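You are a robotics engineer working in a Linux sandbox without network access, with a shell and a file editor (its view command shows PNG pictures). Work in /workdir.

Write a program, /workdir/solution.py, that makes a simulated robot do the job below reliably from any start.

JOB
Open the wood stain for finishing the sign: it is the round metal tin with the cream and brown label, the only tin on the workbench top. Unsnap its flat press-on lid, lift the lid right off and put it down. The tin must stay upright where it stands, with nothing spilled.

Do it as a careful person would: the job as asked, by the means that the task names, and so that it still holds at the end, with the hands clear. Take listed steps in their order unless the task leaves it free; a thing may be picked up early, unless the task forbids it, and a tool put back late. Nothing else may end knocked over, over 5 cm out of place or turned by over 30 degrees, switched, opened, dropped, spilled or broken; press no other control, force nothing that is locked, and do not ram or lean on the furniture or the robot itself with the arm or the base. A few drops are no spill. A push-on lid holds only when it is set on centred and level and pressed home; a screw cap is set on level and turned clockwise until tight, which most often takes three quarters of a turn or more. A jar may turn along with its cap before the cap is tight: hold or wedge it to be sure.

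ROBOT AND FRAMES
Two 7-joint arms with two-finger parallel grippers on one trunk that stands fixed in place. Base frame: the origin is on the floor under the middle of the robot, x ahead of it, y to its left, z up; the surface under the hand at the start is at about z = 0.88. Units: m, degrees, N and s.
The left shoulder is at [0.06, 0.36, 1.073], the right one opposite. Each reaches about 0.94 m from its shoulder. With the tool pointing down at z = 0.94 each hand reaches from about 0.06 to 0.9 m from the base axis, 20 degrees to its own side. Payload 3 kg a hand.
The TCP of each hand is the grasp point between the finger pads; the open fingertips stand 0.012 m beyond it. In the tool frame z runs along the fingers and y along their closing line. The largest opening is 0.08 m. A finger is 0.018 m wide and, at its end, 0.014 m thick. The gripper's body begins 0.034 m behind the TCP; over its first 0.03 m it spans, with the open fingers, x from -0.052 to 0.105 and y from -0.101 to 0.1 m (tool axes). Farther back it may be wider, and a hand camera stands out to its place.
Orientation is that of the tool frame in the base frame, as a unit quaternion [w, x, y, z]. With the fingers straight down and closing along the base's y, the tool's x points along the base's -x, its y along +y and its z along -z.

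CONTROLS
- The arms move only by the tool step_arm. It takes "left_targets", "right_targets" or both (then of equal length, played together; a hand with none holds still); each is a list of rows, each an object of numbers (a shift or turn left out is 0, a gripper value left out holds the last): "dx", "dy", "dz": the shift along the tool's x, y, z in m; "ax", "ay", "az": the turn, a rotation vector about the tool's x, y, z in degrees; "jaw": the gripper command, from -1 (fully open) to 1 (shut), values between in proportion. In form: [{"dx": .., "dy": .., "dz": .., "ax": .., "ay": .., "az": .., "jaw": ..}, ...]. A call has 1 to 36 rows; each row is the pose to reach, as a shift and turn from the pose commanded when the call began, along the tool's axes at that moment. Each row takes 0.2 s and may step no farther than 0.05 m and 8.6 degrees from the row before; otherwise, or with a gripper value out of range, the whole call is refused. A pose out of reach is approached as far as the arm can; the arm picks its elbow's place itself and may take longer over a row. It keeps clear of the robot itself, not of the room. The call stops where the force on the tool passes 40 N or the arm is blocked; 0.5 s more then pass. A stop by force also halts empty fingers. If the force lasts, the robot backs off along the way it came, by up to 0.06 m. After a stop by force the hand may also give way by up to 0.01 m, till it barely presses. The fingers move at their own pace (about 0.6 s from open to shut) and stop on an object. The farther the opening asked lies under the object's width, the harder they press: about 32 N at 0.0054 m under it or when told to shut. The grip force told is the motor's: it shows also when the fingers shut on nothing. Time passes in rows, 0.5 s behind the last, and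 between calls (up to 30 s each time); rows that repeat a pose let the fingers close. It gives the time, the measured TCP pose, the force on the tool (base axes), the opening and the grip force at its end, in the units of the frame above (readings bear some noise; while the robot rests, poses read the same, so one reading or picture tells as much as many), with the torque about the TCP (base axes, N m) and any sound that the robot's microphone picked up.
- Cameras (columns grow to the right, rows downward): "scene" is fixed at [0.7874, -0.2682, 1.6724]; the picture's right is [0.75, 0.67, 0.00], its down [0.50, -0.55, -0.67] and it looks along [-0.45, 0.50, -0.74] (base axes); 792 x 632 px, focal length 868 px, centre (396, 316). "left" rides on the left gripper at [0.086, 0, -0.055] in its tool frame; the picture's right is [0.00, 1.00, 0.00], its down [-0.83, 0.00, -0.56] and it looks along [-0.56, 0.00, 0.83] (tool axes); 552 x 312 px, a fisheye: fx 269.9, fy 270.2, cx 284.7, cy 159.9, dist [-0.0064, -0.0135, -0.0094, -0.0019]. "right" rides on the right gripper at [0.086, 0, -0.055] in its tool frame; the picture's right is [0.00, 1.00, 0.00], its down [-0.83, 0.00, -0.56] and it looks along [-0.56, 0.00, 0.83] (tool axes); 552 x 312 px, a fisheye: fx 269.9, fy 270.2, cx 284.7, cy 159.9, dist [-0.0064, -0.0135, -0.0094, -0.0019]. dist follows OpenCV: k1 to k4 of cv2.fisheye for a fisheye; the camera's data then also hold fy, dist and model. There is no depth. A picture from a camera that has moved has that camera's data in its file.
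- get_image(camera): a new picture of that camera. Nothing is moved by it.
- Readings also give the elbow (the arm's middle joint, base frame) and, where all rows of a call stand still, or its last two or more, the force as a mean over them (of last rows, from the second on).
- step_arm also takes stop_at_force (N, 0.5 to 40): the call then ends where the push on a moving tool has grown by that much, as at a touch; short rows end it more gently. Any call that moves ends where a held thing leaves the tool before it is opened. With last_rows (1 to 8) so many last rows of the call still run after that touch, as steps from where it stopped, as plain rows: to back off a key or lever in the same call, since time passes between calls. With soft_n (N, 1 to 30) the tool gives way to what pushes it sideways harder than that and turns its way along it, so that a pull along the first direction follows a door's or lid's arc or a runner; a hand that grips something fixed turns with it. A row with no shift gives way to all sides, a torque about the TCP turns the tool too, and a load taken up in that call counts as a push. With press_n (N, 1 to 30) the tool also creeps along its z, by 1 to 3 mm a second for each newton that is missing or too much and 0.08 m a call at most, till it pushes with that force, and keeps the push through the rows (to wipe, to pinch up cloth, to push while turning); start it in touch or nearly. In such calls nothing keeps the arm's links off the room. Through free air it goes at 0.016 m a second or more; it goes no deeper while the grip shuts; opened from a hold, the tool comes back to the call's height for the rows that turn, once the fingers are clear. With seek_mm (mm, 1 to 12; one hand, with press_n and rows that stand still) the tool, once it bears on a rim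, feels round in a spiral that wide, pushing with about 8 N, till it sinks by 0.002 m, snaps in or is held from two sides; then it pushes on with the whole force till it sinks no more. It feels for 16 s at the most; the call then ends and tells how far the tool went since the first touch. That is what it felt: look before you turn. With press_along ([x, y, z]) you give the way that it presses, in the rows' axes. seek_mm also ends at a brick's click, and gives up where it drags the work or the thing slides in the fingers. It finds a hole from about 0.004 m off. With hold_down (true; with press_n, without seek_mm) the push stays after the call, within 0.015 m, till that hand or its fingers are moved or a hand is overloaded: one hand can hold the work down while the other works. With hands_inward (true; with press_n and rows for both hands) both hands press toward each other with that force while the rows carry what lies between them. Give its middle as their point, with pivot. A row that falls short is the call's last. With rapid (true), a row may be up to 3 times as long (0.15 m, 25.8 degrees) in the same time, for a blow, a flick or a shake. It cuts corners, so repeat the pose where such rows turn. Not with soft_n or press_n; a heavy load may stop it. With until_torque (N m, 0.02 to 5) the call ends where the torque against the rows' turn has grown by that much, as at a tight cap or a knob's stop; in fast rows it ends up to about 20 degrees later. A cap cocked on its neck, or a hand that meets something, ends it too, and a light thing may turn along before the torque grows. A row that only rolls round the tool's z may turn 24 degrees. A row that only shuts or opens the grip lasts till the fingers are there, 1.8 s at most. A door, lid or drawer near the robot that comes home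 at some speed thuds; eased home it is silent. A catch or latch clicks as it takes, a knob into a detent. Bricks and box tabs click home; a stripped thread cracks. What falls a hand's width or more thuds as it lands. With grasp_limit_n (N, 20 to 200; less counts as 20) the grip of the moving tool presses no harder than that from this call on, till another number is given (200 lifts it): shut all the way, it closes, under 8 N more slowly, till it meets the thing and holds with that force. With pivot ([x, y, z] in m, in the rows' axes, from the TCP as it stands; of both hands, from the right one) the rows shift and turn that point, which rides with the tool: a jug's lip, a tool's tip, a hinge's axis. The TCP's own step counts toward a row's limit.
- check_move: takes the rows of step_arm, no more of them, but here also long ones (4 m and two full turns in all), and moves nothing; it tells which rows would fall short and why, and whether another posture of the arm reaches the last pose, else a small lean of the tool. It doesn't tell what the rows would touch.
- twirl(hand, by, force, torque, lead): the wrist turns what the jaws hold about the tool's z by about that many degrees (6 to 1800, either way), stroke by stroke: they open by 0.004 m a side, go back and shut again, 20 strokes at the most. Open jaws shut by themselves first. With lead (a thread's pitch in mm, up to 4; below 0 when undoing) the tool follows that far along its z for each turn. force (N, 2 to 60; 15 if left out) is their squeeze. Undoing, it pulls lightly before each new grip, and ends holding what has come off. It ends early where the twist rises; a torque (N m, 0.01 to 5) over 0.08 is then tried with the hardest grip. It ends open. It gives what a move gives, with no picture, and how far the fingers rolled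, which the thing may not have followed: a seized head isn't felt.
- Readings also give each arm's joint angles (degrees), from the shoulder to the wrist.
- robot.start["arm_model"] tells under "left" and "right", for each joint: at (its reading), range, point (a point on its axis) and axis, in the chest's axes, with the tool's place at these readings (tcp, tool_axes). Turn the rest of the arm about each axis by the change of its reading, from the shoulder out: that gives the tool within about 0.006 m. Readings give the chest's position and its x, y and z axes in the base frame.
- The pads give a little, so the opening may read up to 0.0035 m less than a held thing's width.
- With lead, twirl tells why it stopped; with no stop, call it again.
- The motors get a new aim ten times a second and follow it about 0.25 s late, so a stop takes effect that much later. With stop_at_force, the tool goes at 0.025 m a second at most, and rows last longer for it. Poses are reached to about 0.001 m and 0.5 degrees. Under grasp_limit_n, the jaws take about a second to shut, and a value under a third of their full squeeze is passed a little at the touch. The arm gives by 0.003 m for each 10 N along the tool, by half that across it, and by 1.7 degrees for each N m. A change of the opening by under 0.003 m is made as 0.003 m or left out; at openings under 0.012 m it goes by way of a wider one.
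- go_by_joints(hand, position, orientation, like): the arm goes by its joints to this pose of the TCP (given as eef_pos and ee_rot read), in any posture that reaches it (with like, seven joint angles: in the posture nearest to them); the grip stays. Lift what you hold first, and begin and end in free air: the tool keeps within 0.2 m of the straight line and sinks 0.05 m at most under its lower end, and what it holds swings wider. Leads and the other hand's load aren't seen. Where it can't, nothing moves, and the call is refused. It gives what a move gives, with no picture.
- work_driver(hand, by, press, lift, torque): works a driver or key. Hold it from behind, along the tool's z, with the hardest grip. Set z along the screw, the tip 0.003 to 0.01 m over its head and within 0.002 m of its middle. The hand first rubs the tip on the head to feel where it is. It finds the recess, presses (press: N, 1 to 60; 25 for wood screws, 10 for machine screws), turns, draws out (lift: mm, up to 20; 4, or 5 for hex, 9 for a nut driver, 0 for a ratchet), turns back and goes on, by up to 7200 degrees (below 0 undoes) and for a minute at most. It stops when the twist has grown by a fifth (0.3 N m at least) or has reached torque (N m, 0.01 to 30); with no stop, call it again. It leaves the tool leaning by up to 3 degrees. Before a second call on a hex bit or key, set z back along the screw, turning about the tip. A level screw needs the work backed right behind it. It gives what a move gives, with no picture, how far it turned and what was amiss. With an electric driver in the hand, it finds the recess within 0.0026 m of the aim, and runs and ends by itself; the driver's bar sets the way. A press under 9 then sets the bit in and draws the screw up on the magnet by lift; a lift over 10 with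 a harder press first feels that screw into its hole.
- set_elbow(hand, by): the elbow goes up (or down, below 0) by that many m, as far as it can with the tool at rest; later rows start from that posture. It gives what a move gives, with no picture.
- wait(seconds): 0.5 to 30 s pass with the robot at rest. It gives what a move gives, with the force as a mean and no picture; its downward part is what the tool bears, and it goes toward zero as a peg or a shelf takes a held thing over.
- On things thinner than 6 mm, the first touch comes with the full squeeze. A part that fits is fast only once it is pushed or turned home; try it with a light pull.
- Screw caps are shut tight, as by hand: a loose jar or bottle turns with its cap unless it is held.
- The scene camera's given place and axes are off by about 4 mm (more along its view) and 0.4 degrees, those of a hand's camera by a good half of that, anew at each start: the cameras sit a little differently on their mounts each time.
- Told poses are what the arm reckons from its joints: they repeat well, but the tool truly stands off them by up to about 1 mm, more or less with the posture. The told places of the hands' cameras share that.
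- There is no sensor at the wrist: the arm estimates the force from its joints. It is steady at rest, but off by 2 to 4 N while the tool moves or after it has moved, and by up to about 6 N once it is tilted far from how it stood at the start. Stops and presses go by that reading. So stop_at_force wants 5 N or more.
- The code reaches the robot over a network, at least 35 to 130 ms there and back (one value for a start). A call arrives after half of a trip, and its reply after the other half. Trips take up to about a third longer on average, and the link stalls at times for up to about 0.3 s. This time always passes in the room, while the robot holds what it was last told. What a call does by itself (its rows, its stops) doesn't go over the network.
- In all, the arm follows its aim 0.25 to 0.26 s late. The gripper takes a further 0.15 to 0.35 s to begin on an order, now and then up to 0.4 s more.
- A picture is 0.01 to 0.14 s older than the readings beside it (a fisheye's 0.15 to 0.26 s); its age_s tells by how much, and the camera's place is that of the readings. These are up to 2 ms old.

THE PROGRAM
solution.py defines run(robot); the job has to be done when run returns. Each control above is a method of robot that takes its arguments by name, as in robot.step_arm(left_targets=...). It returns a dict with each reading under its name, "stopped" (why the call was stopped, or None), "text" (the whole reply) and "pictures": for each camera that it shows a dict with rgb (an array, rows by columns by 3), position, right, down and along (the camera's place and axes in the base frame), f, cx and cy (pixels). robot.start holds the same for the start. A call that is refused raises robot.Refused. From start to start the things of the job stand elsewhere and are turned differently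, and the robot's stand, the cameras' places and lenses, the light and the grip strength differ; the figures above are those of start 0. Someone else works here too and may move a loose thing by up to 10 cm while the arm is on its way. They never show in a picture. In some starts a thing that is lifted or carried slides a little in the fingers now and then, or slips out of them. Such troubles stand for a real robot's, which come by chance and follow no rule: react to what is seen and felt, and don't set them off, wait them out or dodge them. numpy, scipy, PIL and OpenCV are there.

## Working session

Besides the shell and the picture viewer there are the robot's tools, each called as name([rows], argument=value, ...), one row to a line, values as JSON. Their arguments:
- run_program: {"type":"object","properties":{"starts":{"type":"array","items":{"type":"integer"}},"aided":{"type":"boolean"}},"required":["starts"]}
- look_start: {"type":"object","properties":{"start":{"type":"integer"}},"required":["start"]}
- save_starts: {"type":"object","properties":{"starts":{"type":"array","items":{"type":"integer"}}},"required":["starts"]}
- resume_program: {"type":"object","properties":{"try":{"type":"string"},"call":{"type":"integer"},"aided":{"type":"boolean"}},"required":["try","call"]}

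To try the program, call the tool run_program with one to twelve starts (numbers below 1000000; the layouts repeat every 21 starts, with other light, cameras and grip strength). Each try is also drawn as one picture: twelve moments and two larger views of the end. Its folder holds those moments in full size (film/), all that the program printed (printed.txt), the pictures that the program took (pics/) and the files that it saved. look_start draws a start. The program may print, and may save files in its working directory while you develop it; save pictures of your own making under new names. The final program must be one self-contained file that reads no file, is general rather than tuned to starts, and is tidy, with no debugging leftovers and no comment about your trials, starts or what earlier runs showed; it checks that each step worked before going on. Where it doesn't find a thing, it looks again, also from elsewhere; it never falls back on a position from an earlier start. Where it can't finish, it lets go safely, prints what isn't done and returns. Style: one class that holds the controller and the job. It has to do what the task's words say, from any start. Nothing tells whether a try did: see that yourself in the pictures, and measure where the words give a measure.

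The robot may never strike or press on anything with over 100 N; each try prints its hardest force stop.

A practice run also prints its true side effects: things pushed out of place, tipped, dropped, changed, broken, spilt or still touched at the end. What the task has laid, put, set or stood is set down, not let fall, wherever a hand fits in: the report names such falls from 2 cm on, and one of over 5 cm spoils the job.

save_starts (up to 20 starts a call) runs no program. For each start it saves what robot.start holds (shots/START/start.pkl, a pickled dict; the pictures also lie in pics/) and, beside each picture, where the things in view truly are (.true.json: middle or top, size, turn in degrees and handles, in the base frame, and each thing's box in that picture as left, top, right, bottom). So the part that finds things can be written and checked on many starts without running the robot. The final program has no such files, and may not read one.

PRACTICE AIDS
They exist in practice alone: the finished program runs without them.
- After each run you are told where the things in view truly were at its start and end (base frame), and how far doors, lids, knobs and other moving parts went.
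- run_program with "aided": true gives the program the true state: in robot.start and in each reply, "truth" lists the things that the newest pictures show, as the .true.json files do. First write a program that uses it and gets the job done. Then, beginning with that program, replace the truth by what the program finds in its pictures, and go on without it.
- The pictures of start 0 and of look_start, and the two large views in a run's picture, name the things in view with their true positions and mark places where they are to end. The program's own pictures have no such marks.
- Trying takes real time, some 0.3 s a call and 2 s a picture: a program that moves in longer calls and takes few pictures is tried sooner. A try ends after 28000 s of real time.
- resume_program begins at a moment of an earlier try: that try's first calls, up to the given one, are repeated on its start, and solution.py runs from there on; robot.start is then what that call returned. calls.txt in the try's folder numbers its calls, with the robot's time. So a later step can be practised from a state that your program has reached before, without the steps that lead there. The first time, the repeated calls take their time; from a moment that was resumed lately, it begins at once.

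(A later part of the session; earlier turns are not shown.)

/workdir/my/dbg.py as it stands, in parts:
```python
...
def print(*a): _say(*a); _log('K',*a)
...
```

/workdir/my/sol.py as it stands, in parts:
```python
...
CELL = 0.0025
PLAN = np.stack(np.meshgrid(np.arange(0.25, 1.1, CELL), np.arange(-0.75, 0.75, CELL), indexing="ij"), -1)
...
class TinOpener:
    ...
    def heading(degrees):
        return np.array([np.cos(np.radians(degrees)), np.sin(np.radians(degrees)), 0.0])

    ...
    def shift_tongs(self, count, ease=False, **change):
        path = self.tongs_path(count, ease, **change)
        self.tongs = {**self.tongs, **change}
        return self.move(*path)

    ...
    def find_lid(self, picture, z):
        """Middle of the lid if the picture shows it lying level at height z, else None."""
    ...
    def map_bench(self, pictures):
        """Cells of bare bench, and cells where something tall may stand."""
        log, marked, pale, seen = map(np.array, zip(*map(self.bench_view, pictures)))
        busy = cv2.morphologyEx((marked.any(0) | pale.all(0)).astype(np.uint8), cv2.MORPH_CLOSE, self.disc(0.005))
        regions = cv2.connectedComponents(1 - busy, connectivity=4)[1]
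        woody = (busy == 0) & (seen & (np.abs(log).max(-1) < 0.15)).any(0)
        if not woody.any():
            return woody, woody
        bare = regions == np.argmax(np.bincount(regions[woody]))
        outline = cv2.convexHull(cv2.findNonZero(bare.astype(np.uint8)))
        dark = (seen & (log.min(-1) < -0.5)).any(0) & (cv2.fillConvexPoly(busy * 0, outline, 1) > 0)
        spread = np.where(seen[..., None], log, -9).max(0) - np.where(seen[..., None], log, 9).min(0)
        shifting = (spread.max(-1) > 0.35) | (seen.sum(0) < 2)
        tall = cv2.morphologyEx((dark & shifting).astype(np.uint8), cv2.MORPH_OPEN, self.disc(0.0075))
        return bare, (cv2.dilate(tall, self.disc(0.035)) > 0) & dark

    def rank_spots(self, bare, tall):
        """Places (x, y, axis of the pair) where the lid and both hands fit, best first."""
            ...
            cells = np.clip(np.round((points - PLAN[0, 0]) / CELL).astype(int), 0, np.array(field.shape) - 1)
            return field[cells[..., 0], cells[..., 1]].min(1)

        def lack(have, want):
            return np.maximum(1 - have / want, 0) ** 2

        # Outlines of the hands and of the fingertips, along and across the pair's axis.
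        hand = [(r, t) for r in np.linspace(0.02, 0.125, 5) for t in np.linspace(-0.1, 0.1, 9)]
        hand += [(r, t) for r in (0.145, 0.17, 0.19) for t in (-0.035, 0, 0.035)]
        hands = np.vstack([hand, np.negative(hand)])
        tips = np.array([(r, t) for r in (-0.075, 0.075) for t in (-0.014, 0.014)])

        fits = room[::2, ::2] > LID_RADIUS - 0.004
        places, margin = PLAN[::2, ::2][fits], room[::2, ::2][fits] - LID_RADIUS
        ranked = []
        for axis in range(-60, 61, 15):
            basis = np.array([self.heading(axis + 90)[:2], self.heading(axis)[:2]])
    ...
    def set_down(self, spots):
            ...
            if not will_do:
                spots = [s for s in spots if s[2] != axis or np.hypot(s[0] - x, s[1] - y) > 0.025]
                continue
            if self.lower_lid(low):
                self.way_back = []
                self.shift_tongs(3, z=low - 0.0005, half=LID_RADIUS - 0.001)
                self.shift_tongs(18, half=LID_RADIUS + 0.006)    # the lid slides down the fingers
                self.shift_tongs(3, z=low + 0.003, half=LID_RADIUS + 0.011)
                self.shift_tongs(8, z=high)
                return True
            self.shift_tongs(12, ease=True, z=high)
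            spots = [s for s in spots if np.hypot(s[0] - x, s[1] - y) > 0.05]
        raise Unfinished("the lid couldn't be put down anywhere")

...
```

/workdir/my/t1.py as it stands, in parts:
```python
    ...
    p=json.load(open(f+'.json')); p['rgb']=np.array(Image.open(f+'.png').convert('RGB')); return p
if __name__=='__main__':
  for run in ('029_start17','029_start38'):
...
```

View /workdir/my/v.png

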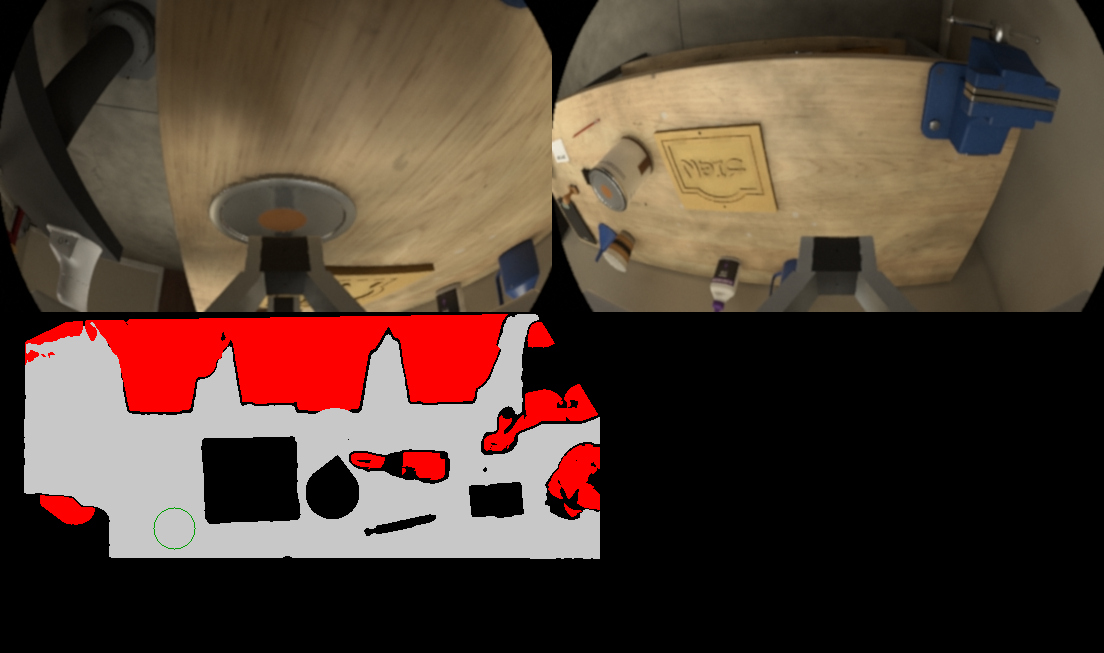

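```bash
cd /workdir && ls -lt my | head -40; ls runs | cut -d_ -f1 | uniq -c | tail -15
```

```text
total 4264
-rw-r--r-- 1 agent agent  349658 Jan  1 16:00 v.png
-rw-r--r-- 1 agent agent    2532 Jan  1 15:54 dbg.py
-rw-r--r-- 1 agent agent   33843 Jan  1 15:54 sol.py
-rw-r--r-- 1 agent agent   33167 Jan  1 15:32 sol_v9.py
-rw-r--r-- 1 agent agent     343 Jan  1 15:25 g5.py
-rw-r--r-- 1 agent agent   33054 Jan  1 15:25 sol_v8.py
-rw-r--r-- 1 agent agent    1368 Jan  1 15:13 g4.py
-rw-r--r-- 1 agent agent   31682 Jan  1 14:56 sol_v7.py
-rw-r--r-- 1 agent agent   31513 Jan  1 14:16 sol_v6.py
-rw-r--r-- 1 agent agent     996 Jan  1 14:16 t4.py
-rw-r--r-- 1 agent agent  493335 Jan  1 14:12 a.png
-rw-r--r-- 1 agent agent     569 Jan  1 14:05 g3.py
-rw-r--r-- 1 agent agent     122 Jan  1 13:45 sets.py
-rw-r--r-- 1 agent agent    3208 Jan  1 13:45 g2.py
-rw-r--r-- 1 agent agent   30426 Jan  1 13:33 sol_v5_open.py
-rw-r--r-- 1 agent agent     783 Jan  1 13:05 g1.py
-rw-r--r-- 1 agent agent     648 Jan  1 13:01 t3.py
-rw-r--r-- 1 agent agent   29508 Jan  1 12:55 sol_v4.py
-rw-r--r-- 1 agent agent   28899 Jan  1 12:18 sol_v3.py
-rw-r--r-- 1 agent agent     481 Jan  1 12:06 t2.py
-rw-r--r-- 1 agent agent   25989 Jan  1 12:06 sol_v2.py
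-rw-r--r-- 1 agent agent    1105 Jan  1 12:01 f4.py
-rwxr-xr-x 1 agent agent     213 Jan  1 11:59 l.sh
-rw-r--r-- 1 agent agent    1095 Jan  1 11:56 f3.py
-rw-r--r-- 1 agent agent    1047 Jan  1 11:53 f2.py
-rw-r--r-- 1 agent agent   25963 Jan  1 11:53 sol_v1.py
-rw-r--r-- 1 agent agent    1281 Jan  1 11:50 f1.py
-rw-r--r-- 1 agent agent     601 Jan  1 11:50 t1.py
-rw-r--r-- 1 agent agent     890 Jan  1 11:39 reach.py
-rwxr-xr-x 1 agent agent     254 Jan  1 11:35 k.sh
-rw-r--r-- 1 agent agent    3590 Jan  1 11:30 spot6.py
-rw-r--r-- 1 agent agent    1250 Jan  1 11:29 spot5.py
-rw-r--r-- 1 agent agent    2545 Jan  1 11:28 spot4.py
-rw-r--r-- 1 agent agent    4032 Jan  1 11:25 spot3.py
-rw-r--r-- 1 agent agent    1135 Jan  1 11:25 vis.py
-rw-r--r-- 1 agent agent    2467 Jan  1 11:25 spot2.py
-rw-r--r-- 1 agent agent    1561 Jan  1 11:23 spot.py
-rw-r--r-- 1 agent agent    2216 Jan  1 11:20 det2.py
-rw-r--r-- 1 agent agent    1628 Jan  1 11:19 det.py
      3 039
      5 040
      3 041
      3 042
      3 043
      3 044
      6 045
     12 046
      6 047
      3 048
      6 049
      4 050
     10 051
     12 052
     12 053
```

```bash
cd /workdir && cat my/t4.py my/t3.py; ls runs/053_start269/pics runs/046_start294/pics
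```

```text
import sys,glob,json,os,re; sys.path.insert(0,'my')
import numpy as np,cv2
from sol import TinOpener as T
g=np.stack(np.meshgrid(*[np.linspace(-0.025, 0.025, 11)] * 2), -1)
out=[]
for d in sorted(glob.glob('runs/0[1-4]*')):
    if not os.path.exists(d+'/log.txt'): continue
    m=re.findall(r' tin \[([-\d. ,e]+)\]',open(d+'/log.txt').read())
    if not m: continue
    c=np.array([float(x) for x in m[0].replace(',',' ').split()])
    for f in sorted(glob.glob(d+'/pics/*left.json')):
        p=json.load(open(f)); e=np.array(p['position'])
        if np.linalg.norm(e[:2]-c[:2])>0.24 or not 1.04<e[2]<1.2: continue
        p['rgb']=cv2.imread(f.replace('.json','.png'))[...,::-1]
        col,seen=T.sample(p,c[:2]+g,0.9975); w=T.warmth(col)
        out.append((np.median(np.where(seen,w,0)),np.median(col[...,1]),seen.mean(),e[2],f))
out.sort()
print(len(out))
print(np.histogram([o[0] for o in out],np.arange(-0.2,0.8,0.04)))
for o in out:
    if 0.12<o[0]<0.36: print(np.round(o[:4],2),o[4])
import sys; sys.path.insert(0,'my')
import numpy as np
from sol_v4 import *
def wd(hand,pos,R,L=0.2104):
    sh=SHOULDER*[1,SIDE[hand],1]; z=R[:,2]; p=pos-L*z; d=p-sh
    a=d@z; r=np.linalg.norm(d-a*z); return np.hypot(a,r-0.088)
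tin=np.array([0.866,0.011,1.001])
for pitch in (58,50):
  for axis in (0,-11.25,11.25):
    for half,dz in ((0.052,-0.004),(0.032,-0.004),(0.07,0.03)):
      out=[]
      for h in HANDS:
        b=axis+90*SIDE[h]
        pos,R=TinOpener.finger_pose(tin+dz*UP+half*TinOpener.heading(b),b,pitch)
        out.append([round(1000*wd(h,pos-a*TinOpener.heading(axis),R)) for a in (0,0.044)])
      print(pitch,axis,half,out)
runs/046_start294/pics:
000_left.json
000_left.png
000_right.json
000_right.png
000_scene.json
000_scene.png
002_left.json
002_left.png
005_left.json
005_left.png
014_left.json
014_left.png
015_right.json
015_right.png
017_left.json
017_left.png
018_right.json
018_right.png
021_left.json
021_left.png
046_left.json
046_left.png
060_left.json
060_left.png
063_left.json
063_left.png

runs/053_start269/pics:
000_left.json
000_left.png
000_right.json
000_right.png
000_scene.json
000_scene.png
002_left.json
002_left.png
005_left.json
005_left.png
014_left.json
014_left.png
015_right.json
015_right.png
017_left.json
017_left.png
018_right.json
018_right.png
021_left.json
021_left.png
042_left.json
042_left.png
063_left.json
063_left.png
066_left.json
066_left.png
```

```bash
cd /workdir && cat > my/m1.py <<'EOF'
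import sys,glob,json,os,re; sys.path.insert(0,'my')
import numpy as np,cv2
import importlib
def load(f):
    p=json.load(open(f)); p['rgb']=cv2.imread(f.replace('.json','.png'))[...,::-1].copy(); return p
def case(d,T):
    fs=[f for f in sorted(glob.glob(d+'/pics/*.json')) if '000_' not in f and 'true' not in f and 'scene' not in f]
    ps=[json.load(open(f)) for f in fs]
    sv=[f for f,p in zip(fs,ps) if p['position'][2]>1.25 and abs(p['right'][1])>0.99][:4]
    if len(sv)<4: return None
    t=T.__new__(T); t.top=1.0015
    t.tin=t.find_lid(load(fs[1]),1.001)
    if t.tin is None: return None
    return t,[load(f) for f in sv]
def draw(t,bare,tall,r,PLAN,CELL,label):
    v=np.zeros(bare.shape+(3,),np.uint8); v[bare]=200; v[tall]=(0,0,255)
    px=lambda p:tuple(int(q) for q in ((np.array(p[:2])-PLAN[0,0])/CELL)[::-1])
    if r:
        x,y,a=r[0]; cv2.circle(v,px((x,y)),21,(0,160,0),2)
        u=t.heading(a+90)[:2]; w=t.heading(a)[:2]; c=np.array([x,y])
        for s in (1,-1):
            pts=[(0.02,-0.1),(0.125,-0.1),(0.125,-0.035),(0.19,-0.035),(0.19,0.035),(0.125,0.035),(0.125,0.1),(0.02,0.1)]
            cv2.polylines(v,[np.array([px(c+s*(a_*u+b_*w)) for a_,b_ in pts])],True,(255,120,0),2)
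    v=v[::-1,::-1].copy(); cv2.putText(v,label,(5,330),0,1,(0,255,255),2)
    return cv2.resize(v,None,fx=0.5,fy=0.5,interpolation=cv2.INTER_AREA)
if __name__=='__main__':
    m=importlib.import_module(sys.argv[1]); T=m.TinOpener
    best={}
    for d in sorted(glob.glob('runs/0[0-9][0-9]_*'),reverse=True):
        s=int(d.split('start')[1]); k=s%21
        if k in best: continue
        c=case(d,T)
        if c: best[k]=(d,c)
        if len(best)==21: break
    tiles=[]
    for k in sorted(best):
        d,(t,ps)=best[k]
        bare,tall=t.map_bench(ps); r=t.rank_spots(bare,tall)
        print(k,d,np.round(r[0],3))
        tiles.append(draw(t,bare,tall,r,m.PLAN,m.CELL,str(k)))
    while len(tiles)%5: tiles.append(tiles[0]*0)
    cv2.imwrite('my/v.png',np.vstack([np.hstack(tiles[i:i+5]) for i in range(0,len(tiles),5)]))
EOF
python my/m1.py sol
```

```text
0 runs/053_start315 [ 0.545 -0.285  0.   ]
1 runs/053_start316 [ 0.545 -0.34   0.   ]
2 runs/053_start317 [ 0.545 -0.34   0.   ]
3 runs/053_start318 [  0.605   0.33  -60.   ]
4 runs/053_start319 [0.575 0.265 0.   ]
5 runs/053_start320 [  0.555   0.31  -15.   ]
6 runs/053_start321 [ 0.545 -0.335  0.   ]
7 runs/053_start322 [ 0.56   0.315 15.   ]
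8 runs/053_start323 [ 0.545 -0.335  0.   ]
9 runs/046_start303 [ 0.54  -0.375 15.   ]
10 runs/046_start304 [ 0.6    0.165 30.   ]
11 runs/046_start305 [  0.61   0.3  -15.  ]
12 runs/052_start306 [  0.56   0.36 -15.  ]
13 runs/052_start307 [ 0.54  -0.335  0.   ]
14 runs/052_start308 [ 0.595 -0.335 15.   ]
15 runs/052_start309 [ 0.54  -0.375 15.   ]
16 runs/052_start310 [ 0.595 -0.285  0.   ]
17 runs/053_start290 [ 0.57  -0.205  0.   ]
18 runs/052_start312 [ 0.54 -0.38 15.  ]
19 runs/052_start313 [ 0.54 -0.31 30.  ]
20 runs/053_start314 [  0.54    0.385 -45.   ]
```

View /workdir/my/v.png

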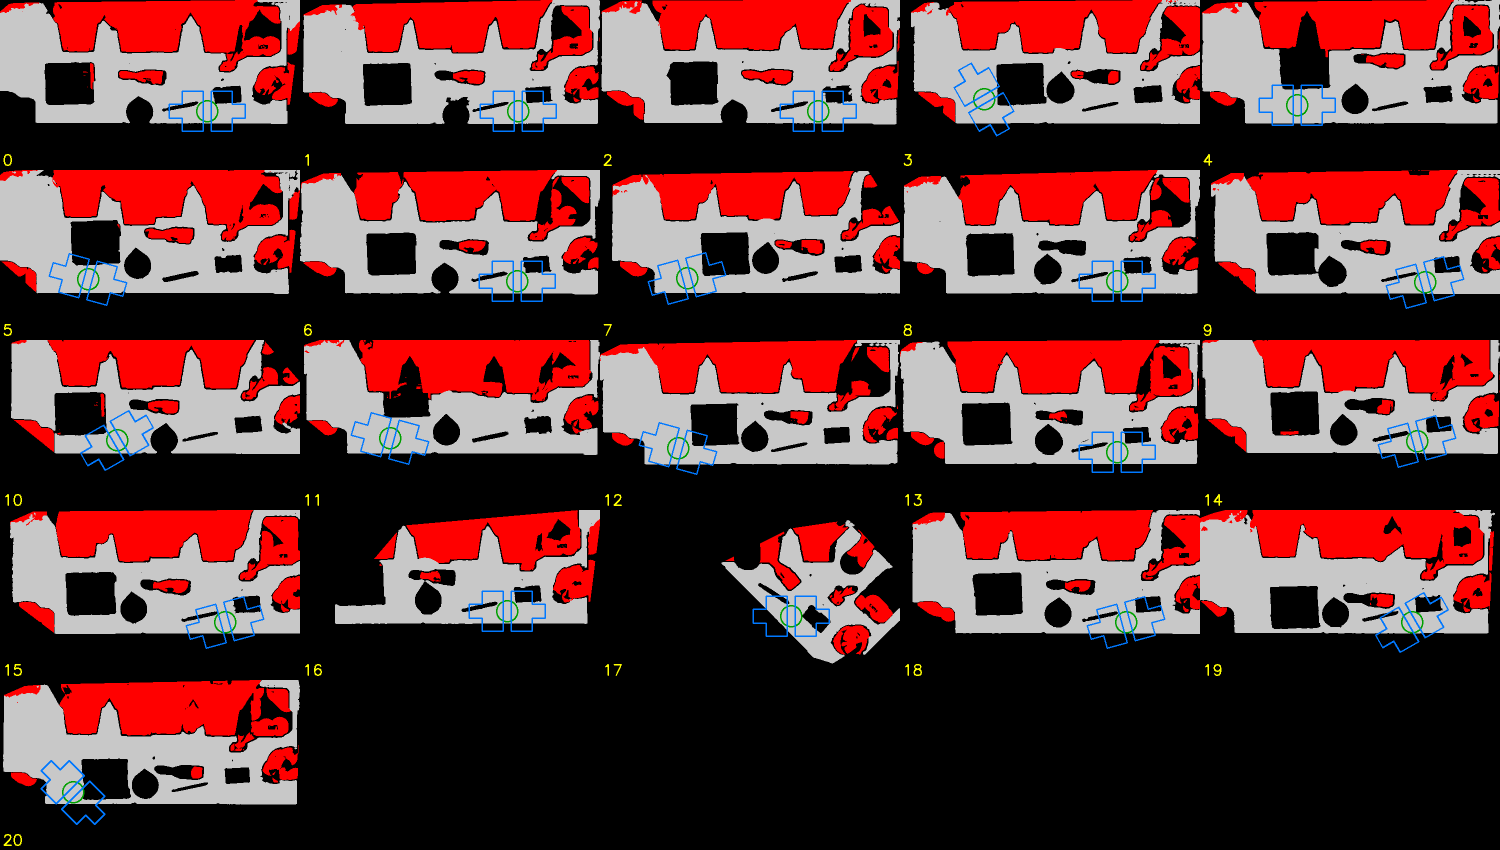

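```bash
cd /workdir && python - <<'EOF'
s=open('my/sol.py').read()
a="        outline = cv2.convexHull(cv2.findNonZero(bare.astype(np.uint8)))\n"
b="        outline = np.int32(cv2.boxPoints(cv2.minAreaRect(cv2.findNonZero(bare.astype(np.uint8)))))\n"
assert a in s
open('my/sol.py','w').write(s.replace(a,b))
EOF
python my/m1.py sol
```

```text
0 runs/053_start315 [ 0.545 -0.285  0.   ]
1 runs/053_start316 [ 0.545 -0.34   0.   ]
2 runs/053_start317 [ 0.545 -0.34   0.   ]
3 runs/053_start318 [  0.605   0.33  -60.   ]
4 runs/053_start319 [0.575 0.265 0.   ]
5 runs/053_start320 [  0.555   0.31  -15.   ]
6 runs/053_start321 [ 0.545 -0.335  0.   ]
7 runs/053_start322 [  0.575   0.31  -30.   ]
8 runs/053_start323 [ 0.545 -0.335  0.   ]
9 runs/046_start303 [ 0.54  -0.375 15.   ]
10 runs/046_start304 [ 0.6    0.165 30.   ]
11 runs/046_start305 [  0.61   0.3  -15.  ]
12 runs/052_start306 [  0.56   0.36 -15.  ]
13 runs/052_start307 [ 0.54  -0.335  0.   ]
14 runs/052_start308 [ 0.595 -0.335 15.   ]
15 runs/052_start309 [ 0.54  -0.375 15.   ]
16 runs/052_start310 [ 0.595 -0.285  0.   ]
17 runs/053_start290 [ 0.57  -0.205  0.   ]
18 runs/052_start312 [ 0.54 -0.38 15.  ]
19 runs/052_start313 [ 0.54 -0.31 30.  ]
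20 runs/053_start314 [  0.54    0.385 -45.   ]
```

View /workdir/my/v.png

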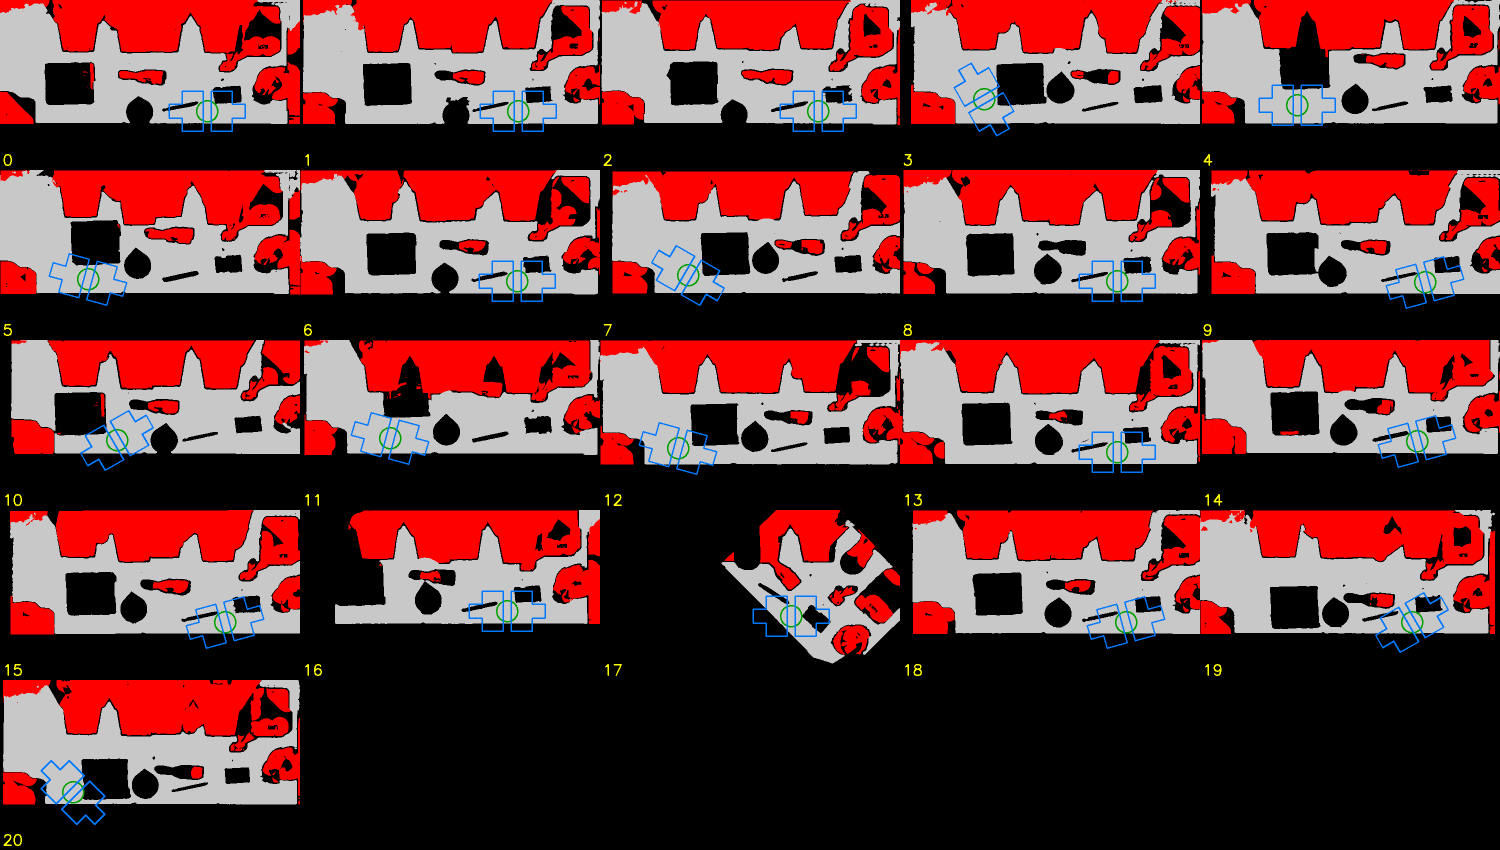

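```bash
cd /workdir && python - <<'EOF'
s=open('my/sol.py').read()
def rep(a,b,n=1):
    global s
    assert s.count(a)==n,(a,s.count(a))
    s=s.replace(a,b)
rep("for r in (0.145, 0.17, 0.19) for t","for r in (0.15, 0.175, 0.2) for t")
rep('''                self.shift_tongs(8, z=high)
''','''                self.shift_tongs(5, z=low + 0.025, half=half)    # the hands leave the way they came
                self.shift_tongs(10, ease=True, z=high)
''')
open('my/sol.py','w').write(s)
EOF
python my/m1.py sol; cat my/sol.py my/dbg.py > solution.py
```

```text
0 runs/053_start315 [ 0.545 -0.285  0.   ]
1 runs/053_start316 [ 0.545 -0.34   0.   ]
2 runs/053_start317 [ 0.545 -0.34   0.   ]
3 runs/053_start318 [  0.605   0.33  -60.   ]
4 runs/053_start319 [0.575 0.275 0.   ]
5 runs/053_start320 [  0.555   0.315 -15.   ]
6 runs/053_start321 [ 0.545 -0.335  0.   ]
7 runs/053_start322 [  0.575   0.31  -30.   ]
8 runs/053_start323 [ 0.545 -0.335  0.   ]
9 runs/046_start303 [ 0.54  -0.375 15.   ]
10 runs/046_start304 [ 0.595  0.175 30.   ]
11 runs/046_start305 [  0.61   0.31 -15.  ]
12 runs/052_start306 [  0.55    0.355 -15.   ]
13 runs/052_start307 [ 0.54  -0.335  0.   ]
14 runs/052_start308 [ 0.595 -0.335 15.   ]
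15 runs/052_start309 [ 0.54  -0.375 15.   ]
16 runs/052_start310 [ 0.595 -0.285  0.   ]
17 runs/053_start290 [ 0.57  -0.205  0.   ]
18 runs/052_start312 [ 0.54 -0.38 15.  ]
19 runs/052_start313 [ 0.54 -0.31 30.  ]
20 runs/053_start314 [  0.54    0.385 -45.   ]
```

View /workdir/my/v.png

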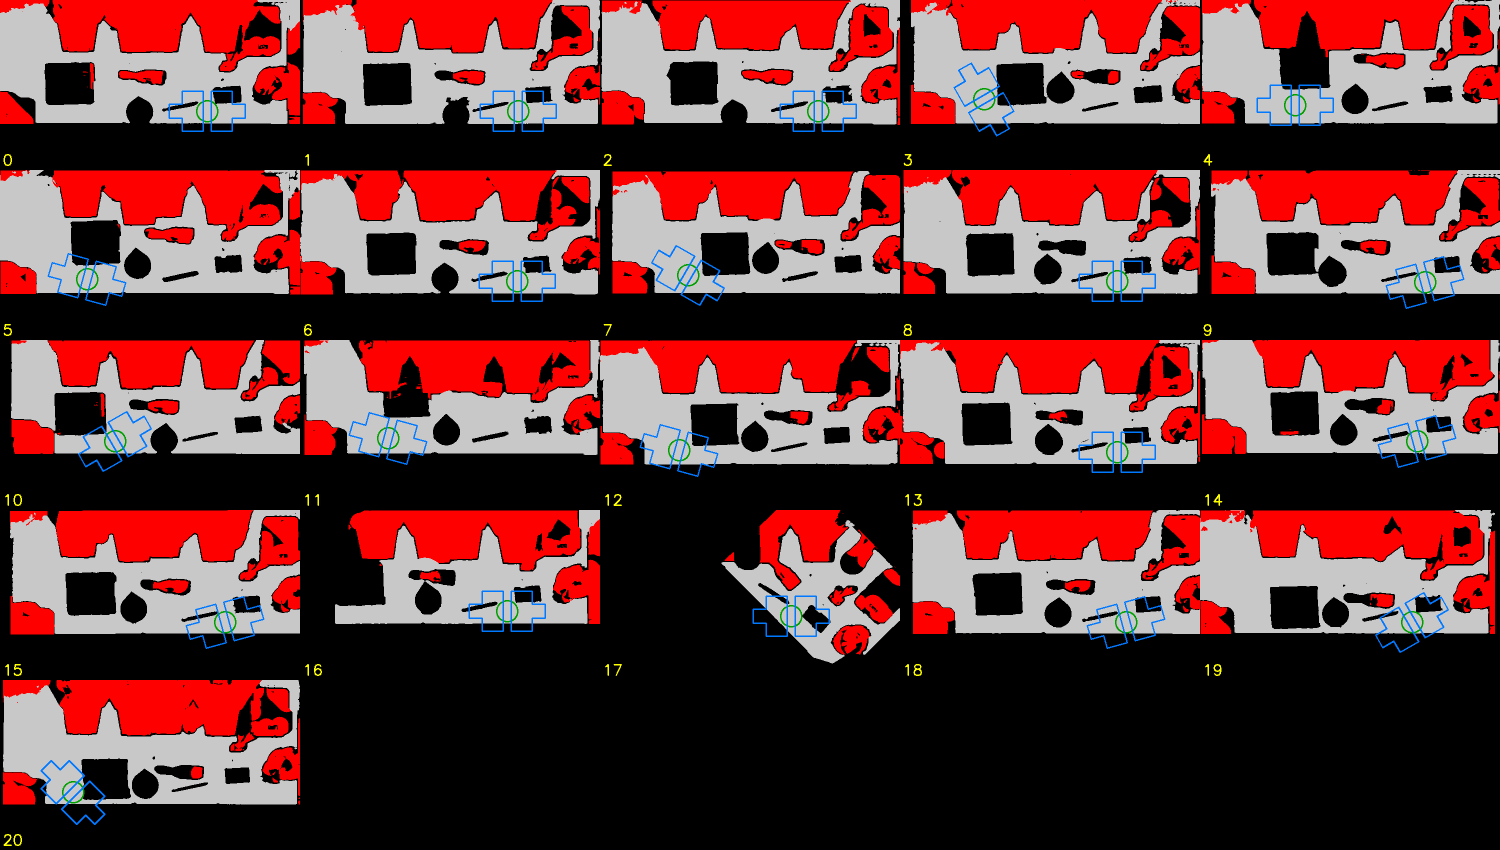

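run_program(starts=[324,325,326,327,328,329,330,331,332,335,343,353])

```text
start 324: the program ran to its end; ended at 94 s after 55 calls; force stops 0; side effects: none; picture: runs/054_start324/film.png
truly, at the start (base frame, m): wood stain tin middle [0.586, 0.084, 0.938], turned 123.0 degrees; pencil middle [0.57, -0.25, 0.884], turned -78.0 degrees; lid middle [0.586, 0.084, 0.999], turned 123.0 degrees; paint brush middle [0.72, -0.077, 0.888], turned -95.0 degrees; stirring rod middle [0.8, -0.077, 0.883], turned -85.0 degrees; double-sided sign middle [0.683, 0.285, 0.886], turned -88.0 degrees; vice jaw middle [0.485, 0.57, 0.95], slid to -0.0 (shut 0.0, open 0.08); vice screw bar middle [0.41, 0.57, 0.926], turned to -0.0 degrees (shut 0.0, open 200.0); index card middle [0.63, -0.49, 0.881], turned -86.0 degrees; paper cup middle [0.95, -0.137, 0.936], turned 0.0 degrees; rubber stamp middle [0.77, -0.49, 0.919], turned -90.0 degrees
truly, at the end (base frame, m): wood stain tin middle [0.586, 0.084, 0.938], turned 124.0 degrees; pencil middle [0.57, -0.25, 0.884], turned -78.0 degrees; lid middle [0.542, -0.381, 0.882], turned 139.0 degrees; double-sided sign middle [0.683, 0.285, 0.886], turned -88.0 degrees; paint brush middle [0.72, -0.077, 0.888], turned -95.0 degrees
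truly, parts that move: vice jaw slides from 0 (shut) to 80 (open) mm: -0 at the start, -0 to -0 on the way, -0 at the end; vice screw bar turns from 0 (shut) to 200 (open) degrees: -0 at the start, -0 to -0 on the way, -0 at the end; left workbench drawer slides from 0 (shut) to 385 (open) mm: 0 at the start, 0 to 0 on the way, 0 at the end
Done: the tin stands open and its lid lies on the bench.

start 325: the program ran to its end; ended at 88 s after 56 calls; force stops 0; side effects: none; picture: runs/054_start325/film.png
truly, at the start (base frame, m): wood stain tin middle [0.601, -0.077, 0.938], turned -168.0 degrees; lid middle [0.601, -0.077, 0.999], turned -168.0 degrees; pencil middle [0.62, -0.25, 0.884], turned -78.0 degrees; paint brush middle [0.77, -0.018, 0.888], turned -95.0 degrees; index card middle [0.68, -0.49, 0.881], turned -86.0 degrees; double-sided sign middle [0.733, 0.344, 0.886], turned -88.0 degrees
truly, at the end (base frame, m): wood stain tin middle [0.601, -0.077, 0.938], turned -169.0 degrees; lid middle [0.612, 0.151, 0.882], turned 131.0 degrees; pencil middle [0.62, -0.25, 0.884], turned -78.0 degrees; double-sided sign middle [0.733, 0.344, 0.886], turned -88.0 degrees
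truly, parts that move: right workbench drawer slides from 0 (shut) to 385 (open) mm: 0 at the start, 0 to 0 on the way, 0 at the end; left workbench drawer slides from 0 (shut) to 385 (open) mm: 0 at the start, 0 to 0 on the way, 0 at the end; vice jaw slides from 0 (shut) to 80 (open) mm: -0 at the start, -0 to -0 on the way, -0 at the end; vice screw bar turns from 0 (shut) to 200 (open) degrees: -0 at the start, -0 to -0 on the way, -0 at the end
Done: the tin stands open and its lid lies on the bench.

start 326: the program ran to its end; ended at 85 s after 54 calls; force stops 0; side effects: none; picture: runs/054_start326/film.png
truly, at the start (base frame, m): wood stain tin middle [0.645, 0.016, 0.938], turned -163.0 degrees; lid middle [0.645, 0.016, 0.999], turned -163.0 degrees; pencil middle [0.62, -0.2, 0.884], turned -78.0 degrees; paint brush middle [0.862, -0.14, 0.888], turned -95.0 degrees; index card middle [0.68, -0.44, 0.881], turned -86.0 degrees; rubber stamp middle [0.82, -0.44, 0.919], turned -90.0 degrees; stirring rod middle [0.942, -0.14, 0.883], turned -85.0 degrees; right workbench drawer middle [0.717, -0.329, 0.759], slid to 0.0 (shut 0.0, open 0.385)
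truly, at the end (base frame, m): wood stain tin middle [0.646, 0.016, 0.938], turned -158.0 degrees; pencil middle [0.62, -0.2, 0.884], turned -78.0 degrees; lid middle [0.609, 0.304, 0.882], turned -161.0 degrees
truly, parts that move: right workbench drawer slides from 0 (shut) to 385 (open) mm: 0 at the start, 0 to 0 on the way, 0 at the end; vice jaw slides from 0 (shut) to 80 (open) mm: -0 at the start, -0 to -0 on the way, -0 at the end; vice screw bar turns from 0 (shut) to 200 (open) degrees: -0 at the start, -0 to -0 on the way, -0 at the end; left workbench drawer slides from 0 (shut) to 385 (open) mm: 0 at the start, 0 to 0 on the way, 0 at the end
Done: the tin stands open and its lid lies on the bench.

start 327: the program ran to its end; ended at 89 s after 55 calls; force stops 0; side effects: none; picture: runs/054_start327/film.png
truly, at the start (base frame, m): wood stain tin middle [0.609, -0.032, 0.938], turned 178.0 degrees; lid middle [0.609, -0.032, 0.999], turned 178.0 degrees; pencil middle [0.57, -0.2, 0.884], turned -78.0 degrees; double-sided sign middle [0.683, 0.171, 0.886], turned -88.0 degrees; paint brush middle [0.72, -0.191, 0.888], turned -95.0 degrees; index card middle [0.63, -0.44, 0.881], turned -86.0 degrees; rubber stamp middle [0.77, -0.44, 0.919], turned -90.0 degrees; stirring rod middle [0.8, -0.191, 0.883], turned -85.0 degrees
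truly, at the end (base frame, m): wood stain tin middle [0.61, -0.033, 0.938], turned 179.0 degrees; pencil middle [0.57, -0.2, 0.884], turned -78.0 degrees; lid middle [0.566, 0.356, 0.882], turned 154.0 degrees; double-sided sign middle [0.683, 0.171, 0.886], turned -88.0 degrees; paint brush middle [0.72, -0.191, 0.888], turned -95.0 degrees; index card middle [0.63, -0.44, 0.881], turned -86.0 degrees
truly, parts that move: vice jaw slides from 0 (shut) to 80 (open) mm: -0 at the start, -0 to -0 on the way, -0 at the end; vice screw bar turns from 0 (shut) to 200 (open) degrees: -0 at the start, -0 to -0 on the way, -0 at the end; right workbench drawer slides from 0 (shut) to 385 (open) mm: 0 at the start, 0 to 0 on the way, 0 at the end; left workbench drawer slides from 0 (shut) to 385 (open) mm: 0 at the start, 0 to 0 on the way, 0 at the end
Done: the tin stands open and its lid lies on the bench.

start 328: the program ran to its end; ended at 88 s after 54 calls; force stops 0; side effects: none; picture: runs/054_start328/film.png
truly, at the start (base frame, m): wood stain tin middle [0.595, -0.003, 0.938], turned -4.0 degrees; lid middle [0.595, -0.003, 0.999], turned -4.0 degrees; pencil middle [0.57, -0.2, 0.884], turned -78.0 degrees; index card middle [0.63, -0.44, 0.881], turned -86.0 degrees; paint brush middle [0.72, -0.049, 0.888], turned -95.0 degrees; double-sided sign middle [0.683, 0.313, 0.886], turned -88.0 degrees; rubber stamp middle [0.77, -0.44, 0.919], turned -90.0 degrees; stirring rod middle [0.8, -0.049, 0.883], turned -85.0 degrees
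truly, at the end (base frame, m): wood stain tin middle [0.596, -0.006, 0.938], turned -1.0 degrees; pencil middle [0.57, -0.2, 0.884], turned -78.0 degrees; lid middle [0.542, -0.336, 0.882], turned 4.0 degrees; double-sided sign middle [0.683, 0.313, 0.886], turned -88.0 degrees; paint brush middle [0.72, -0.049, 0.888], turned -95.0 degrees; index card middle [0.63, -0.44, 0.881], turned -86.0 degrees
truly, parts that move: vice jaw slides from 0 (shut) to 80 (open) mm: -0 at the start, -0 to -0 on the way, -0 at the end; vice screw bar turns from 0 (shut) to 200 (open) degrees: -0 at the start, -0 to -0 on the way, -0 at the end; left workbench drawer slides from 0 (shut) to 385 (open) mm: 0 at the start, 0 to 0 on the way, 0 at the end
Done: the tin stands open and its lid lies on the bench.

start 329: the program ran to its end; ended at 85 s after 52 calls; force stops 0; side effects: none; picture: runs/054_start329/film.png
truly, at the start (base frame, m): wood stain tin middle [0.643, 0.032, 0.938], turned -175.0 degrees; double-sided sign middle [0.733, 0.276, 0.886], turned -88.0 degrees; lid middle [0.643, 0.032, 0.999], turned -175.0 degrees; pencil middle [0.62, -0.2, 0.884], turned -78.0 degrees; vice jaw middle [0.535, 0.62, 0.95], slid to -0.0 (shut 0.0, open 0.08); index card middle [0.68, -0.44, 0.881], turned -86.0 degrees; vice screw bar middle [0.46, 0.62, 0.926], turned to -0.0 degrees (shut 0.0, open 200.0); rubber stamp middle [0.82, -0.44, 0.919], turned -90.0 degrees; paint brush middle [0.77, -0.086, 0.888], turned -95.0 degrees
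truly, at the end (base frame, m): wood stain tin middle [0.642, 0.033, 0.938], turned -169.0 degrees; pencil middle [0.62, -0.2, 0.884], turned -78.0 degrees; lid middle [0.593, -0.334, 0.882], turned -154.0 degrees; double-sided sign middle [0.733, 0.276, 0.886], turned -88.0 degrees; paint brush middle [0.77, -0.086, 0.888], turned -95.0 degrees
truly, parts that move: vice jaw slides from 0 (shut) to 80 (open) mm: -0 at the start, -0 to -0 on the way, -0 at the end; vice screw bar turns from 0 (shut) to 200 (open) degrees: -0 at the start, -0 to -0 on the way, -0 at the end; left workbench drawer slides from 0 (shut) to 385 (open) mm: 0 at the start, 0 to 0 on the way, 0 at the end; right workbench drawer slides from 0 (shut) to 385 (open) mm: 0 at the start, 0 to 0 on the way, 0 at the end
Done: the tin stands open and its lid lies on the bench.

start 330: the program ran to its end; ended at 92 s after 55 calls; force stops 0; side effects: none; picture: runs/054_start330/film.png
truly, at the start (base frame, m): wood stain tin middle [0.606, 0.077, 0.938], turned 72.0 degrees; lid middle [0.606, 0.077, 0.999], turned 72.0 degrees; paint brush middle [0.72, -0.076, 0.888], turned -95.0 degrees; pencil middle [0.57, -0.25, 0.884], turned -78.0 degrees; stirring rod middle [0.8, -0.076, 0.883], turned -85.0 degrees; double-sided sign middle [0.683, 0.286, 0.886], turned -88.0 degrees; vice jaw middle [0.485, 0.57, 0.95], slid to -0.0 (shut 0.0, open 0.08)
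truly, at the end (base frame, m): wood stain tin middle [0.605, 0.076, 0.938], turned 79.0 degrees; pencil middle [0.57, -0.25, 0.884], turned -78.0 degrees; lid middle [0.537, -0.381, 0.882], turned 94.0 degrees; double-sided sign middle [0.683, 0.286, 0.886], turned -88.0 degrees; paint brush middle [0.72, -0.076, 0.888], turned -95.0 degrees
truly, parts that move: vice jaw slides from 0 (shut) to 80 (open) mm: -0 at the start, -0 to -0 on the way, -0 at the end; vice screw bar turns from 0 (shut) to 200 (open) degrees: -0 at the start, -0 to -0 on the way, -0 at the end; left workbench drawer slides from 0 (shut) to 385 (open) mm: 0 at the start, 0 to 0 on the way, 0 at the end; right workbench drawer slides from 0 (shut) to 385 (open) mm: 0 at the start, 0 to 0 on the way, 0 at the end
Done: the tin stands open and its lid lies on the bench.

start 331: the program ran to its end; ended at 87 s after 54 calls; force stops 0; side effects: none; picture: runs/054_start331/film.png
truly, at the start (base frame, m): wood stain tin middle [0.649, 0.106, 0.938], turned -99.0 degrees; lid middle [0.649, 0.106, 0.999], turned -99.0 degrees; pencil middle [0.62, -0.15, 0.884], turned -78.0 degrees; vice jaw middle [0.535, 0.67, 0.95], slid to -0.0 (shut 0.0, open 0.08); double-sided sign middle [0.733, 0.449, 0.886], turned -88.0 degrees; vice screw bar middle [0.46, 0.67, 0.926], turned to -0.0 degrees (shut 0.0, open 200.0); paint brush middle [0.77, 0.087, 0.888], turned -95.0 degrees; index card middle [0.68, -0.39, 0.881], turned -86.0 degrees; left workbench drawer middle [0.717, 0.379, 0.759], slid to 0.0 (shut 0.0, open 0.385)
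truly, at the end (base frame, m): wood stain tin middle [0.649, 0.106, 0.938], turned -101.0 degrees; lid middle [0.592, -0.288, 0.882], turned -101.0 degrees; pencil middle [0.62, -0.15, 0.884], turned -78.0 degrees; index card middle [0.68, -0.39, 0.881], turned -86.0 degrees; paint brush middle [0.77, 0.087, 0.888], turned -95.0 degrees
truly, parts that move: vice jaw slides from 0 (shut) to 80 (open) mm: -0 at the start, -0 to -0 on the way, -0 at the end; vice screw bar turns from 0 (shut) to 200 (open) degrees: -0 at the start, -0 to -0 on the way, -0 at the end; left workbench drawer slides from 0 (shut) to 385 (open) mm: 0 at the start, 0 to 0 on the way, 0 at the end; right workbench drawer slides from 0 (shut) to 385 (open) mm: 0 at the start, 0 to 0 on the way, 0 at the end
Done: the tin stands open and its lid lies on the bench.

start 332: the program ran to its end; ended at 93 s after 53 calls; force stops 0; side effects: none; picture: runs/054_start332/film.png
truly, at the start (base frame, m): wood stain tin middle [0.866, 0.011, 0.938], turned -45.0 degrees; index card middle [0.559, -0.332, 0.881], turned -131.0 degrees; rubber stamp middle [0.658, -0.431, 0.919], turned -135.0 degrees; pencil middle [0.686, -0.12, 0.884], turned -123.0 degrees; steel parts dish middle [0.439, -0.495, 0.901], turned -45.0 degrees; paint brush middle [0.803, -0.152, 0.888], turned -140.0 degrees; right workbench drawer middle [0.663, -0.28, 0.759], slid to 0.0 (shut 0.0, open 0.385); stirring rod middle [0.859, -0.208, 0.883], turned -130.0 degrees
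truly, at the end (base frame, m): wood stain tin middle [0.866, 0.012, 0.938], turned -47.0 degrees; index card middle [0.559, -0.332, 0.881], turned -131.0 degrees; lid middle [0.422, -0.345, 0.882], turned -86.0 degrees; pencil middle [0.686, -0.12, 0.884], turned -123.0 degrees; rubber stamp middle [0.658, -0.431, 0.919], turned -135.0 degrees; steel parts dish middle [0.44, -0.498, 0.901], turned -44.0 degrees
truly, parts that move: right workbench drawer slides from 0 (shut) to 385 (open) mm: 0 at the start, 0 to 0 on the way, 0 at the end; kitchen scale tare button slides from 0 (shut) to 2 (open) mm: -0 at the start, -0 to -0 on the way, -0 at the end
Done: the tin stands open and its lid lies on the bench.

start 335: the program ran to its end; ended at 86 s after 54 calls; force stops 0; side effects: none; picture: runs/054_start335/film.png
truly, at the start (base frame, m): wood stain tin middle [0.578, 0.02, 0.938], turned 0.0 degrees; pencil middle [0.57, -0.2, 0.884], turned -78.0 degrees; paint brush middle [0.648, -0.14, 0.888], turned -95.0 degrees; lid middle [0.578, 0.02, 0.999], turned 0.0 degrees; double-sided sign middle [0.611, 0.222, 0.886], turned -88.0 degrees; stirring rod middle [0.728, -0.14, 0.883], turned -85.0 degrees; index card middle [0.63, -0.44, 0.881], turned -86.0 degrees; vice jaw middle [0.485, 0.62, 0.95], slid to -0.0 (shut 0.0, open 0.08); rubber stamp middle [0.77, -0.44, 0.919], turned -90.0 degrees; paper cup middle [0.878, -0.2, 0.936], turned 0.0 degrees; vice screw bar middle [0.41, 0.62, 0.926], turned to -0.0 degrees (shut 0.0, open 200.0)
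truly, at the end (base frame, m): wood stain tin middle [0.578, 0.022, 0.938], turned 0.0 degrees; pencil middle [0.57, -0.2, 0.884], turned -78.0 degrees; double-sided sign middle [0.611, 0.222, 0.886], turned -88.0 degrees; lid middle [0.543, -0.338, 0.882], turned 12.0 degrees; paint brush middle [0.648, -0.14, 0.888], turned -95.0 degrees; stirring rod middle [0.728, -0.14, 0.883], turned -85.0 degrees; index card middle [0.63, -0.44, 0.881], turned -86.0 degrees
truly, parts that move: vice jaw slides from 0 (shut) to 80 (open) mm: -0 at the start, -0 to -0 on the way, -0 at the end; vice screw bar turns from 0 (shut) to 200 (open) degrees: -0 at the start, -0 to -0 on the way, -0 at the end; left workbench drawer slides from 0 (shut) to 385 (open) mm: 0 at the start, 0 to 0 on the way, 0 at the end
Done: the tin stands open and its lid lies on the bench.

start 343: the program ran to its end; ended at 89 s after 54 calls; force stops 0; side effects: none; picture: runs/054_start343/film.png
truly, at the start (base frame, m): wood stain tin middle [0.65, -0.083, 0.938], turned 0.0 degrees; pencil middle [0.57, -0.25, 0.884], turned -78.0 degrees; lid middle [0.65, -0.083, 0.999], turned 0.0 degrees; paint brush middle [0.72, -0.243, 0.888], turned -95.0 degrees; double-sided sign middle [0.683, 0.119, 0.886], turned -88.0 degrees; index card middle [0.63, -0.49, 0.881], turned -86.0 degrees; stirring rod middle [0.8, -0.243, 0.883], turned -85.0 degrees; rubber stamp middle [0.77, -0.49, 0.919], turned -90.0 degrees; paper cup middle [0.95, -0.303, 0.936], turned 0.0 degrees; vice jaw middle [0.485, 0.57, 0.95], slid to -0.0 (shut 0.0, open 0.08)
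truly, at the end (base frame, m): wood stain tin middle [0.65, -0.085, 0.938], turned 0.0 degrees; pencil middle [0.57, -0.25, 0.884], turned -78.0 degrees; lid middle [0.584, 0.311, 0.882], turned -41.0 degrees; double-sided sign middle [0.683, 0.119, 0.886], turned -88.0 degrees; paint brush middle [0.72, -0.243, 0.888], turned -95.0 degrees
truly, parts that move: vice jaw slides from 0 (shut) to 80 (open) mm: -0 at the start, -0 to -0 on the way, -0 at the end; vice screw bar turns from 0 (shut) to 200 (open) degrees: -0 at the start, -0 to -0 on the way, -0 at the end; right workbench drawer slides from 0 (shut) to 385 (open) mm: 0 at the start, 0 to 0 on the way, 0 at the end; left workbench drawer slides from 0 (shut) to 385 (open) mm: 0 at the start, 0 to 0 on the way, 0 at the end
Done: the tin stands open and its lid lies on the bench.

start 353: the program ran to its end; ended at 109 s after 65 calls; force stops 1, the hardest at 74 N; side effects: none; picture: runs/054_start353/film.png
truly, at the start (base frame, m): wood stain tin middle [0.866, 0.011, 0.938], turned -45.0 degrees; index card middle [0.559, -0.332, 0.881], turned -131.0 degrees; rubber stamp middle [0.658, -0.431, 0.919], turned -135.0 degrees; pencil middle [0.686, -0.12, 0.884], turned -123.0 degrees; paint brush middle [0.803, -0.152, 0.888], turned -140.0 degrees; stirring rod middle [0.859, -0.208, 0.883], turned -130.0 degrees; steel parts dish middle [0.439, -0.495, 0.901], turned -45.0 degrees; paper cup middle [0.923, -0.357, 0.936], turned -45.0 degrees; right workbench drawer middle [0.663, -0.28, 0.759], slid to 0.0 (shut 0.0, open 0.385); lid middle [0.866, 0.011, 0.999], turned -45.0 degrees; funnel middle [0.856, -0.53, 0.942], turned -45.0 degrees; kitchen scale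 tare button middle [0.565, -0.643, 0.899], slid to -0.0 (shut 0.0, open 0.002)
truly, at the end (base frame, m): wood stain tin middle [0.87, -0.016, 0.938], turned -47.0 degrees; index card middle [0.559, -0.332, 0.881], turned -131.0 degrees; pencil middle [0.686, -0.12, 0.884], turned -123.0 degrees; lid middle [0.358, -0.423, 0.906], turned -90.0 degrees; rubber stamp middle [0.658, -0.431, 0.919], turned -135.0 degrees; steel parts dish middle [0.439, -0.495, 0.901], turned -45.0 degrees
truly, parts that move: right workbench drawer slides from 0 (shut) to 385 (open) mm: 0 at the start, 0 to 0 on the way, 0 at the end; kitchen scale tare button slides from 0 (shut) to 2 (open) mm: -0 at the start, -0 to -0 on the way, -0 at the end
Not done: the lid isn't seen on the tin, and it hasn't been set down
```

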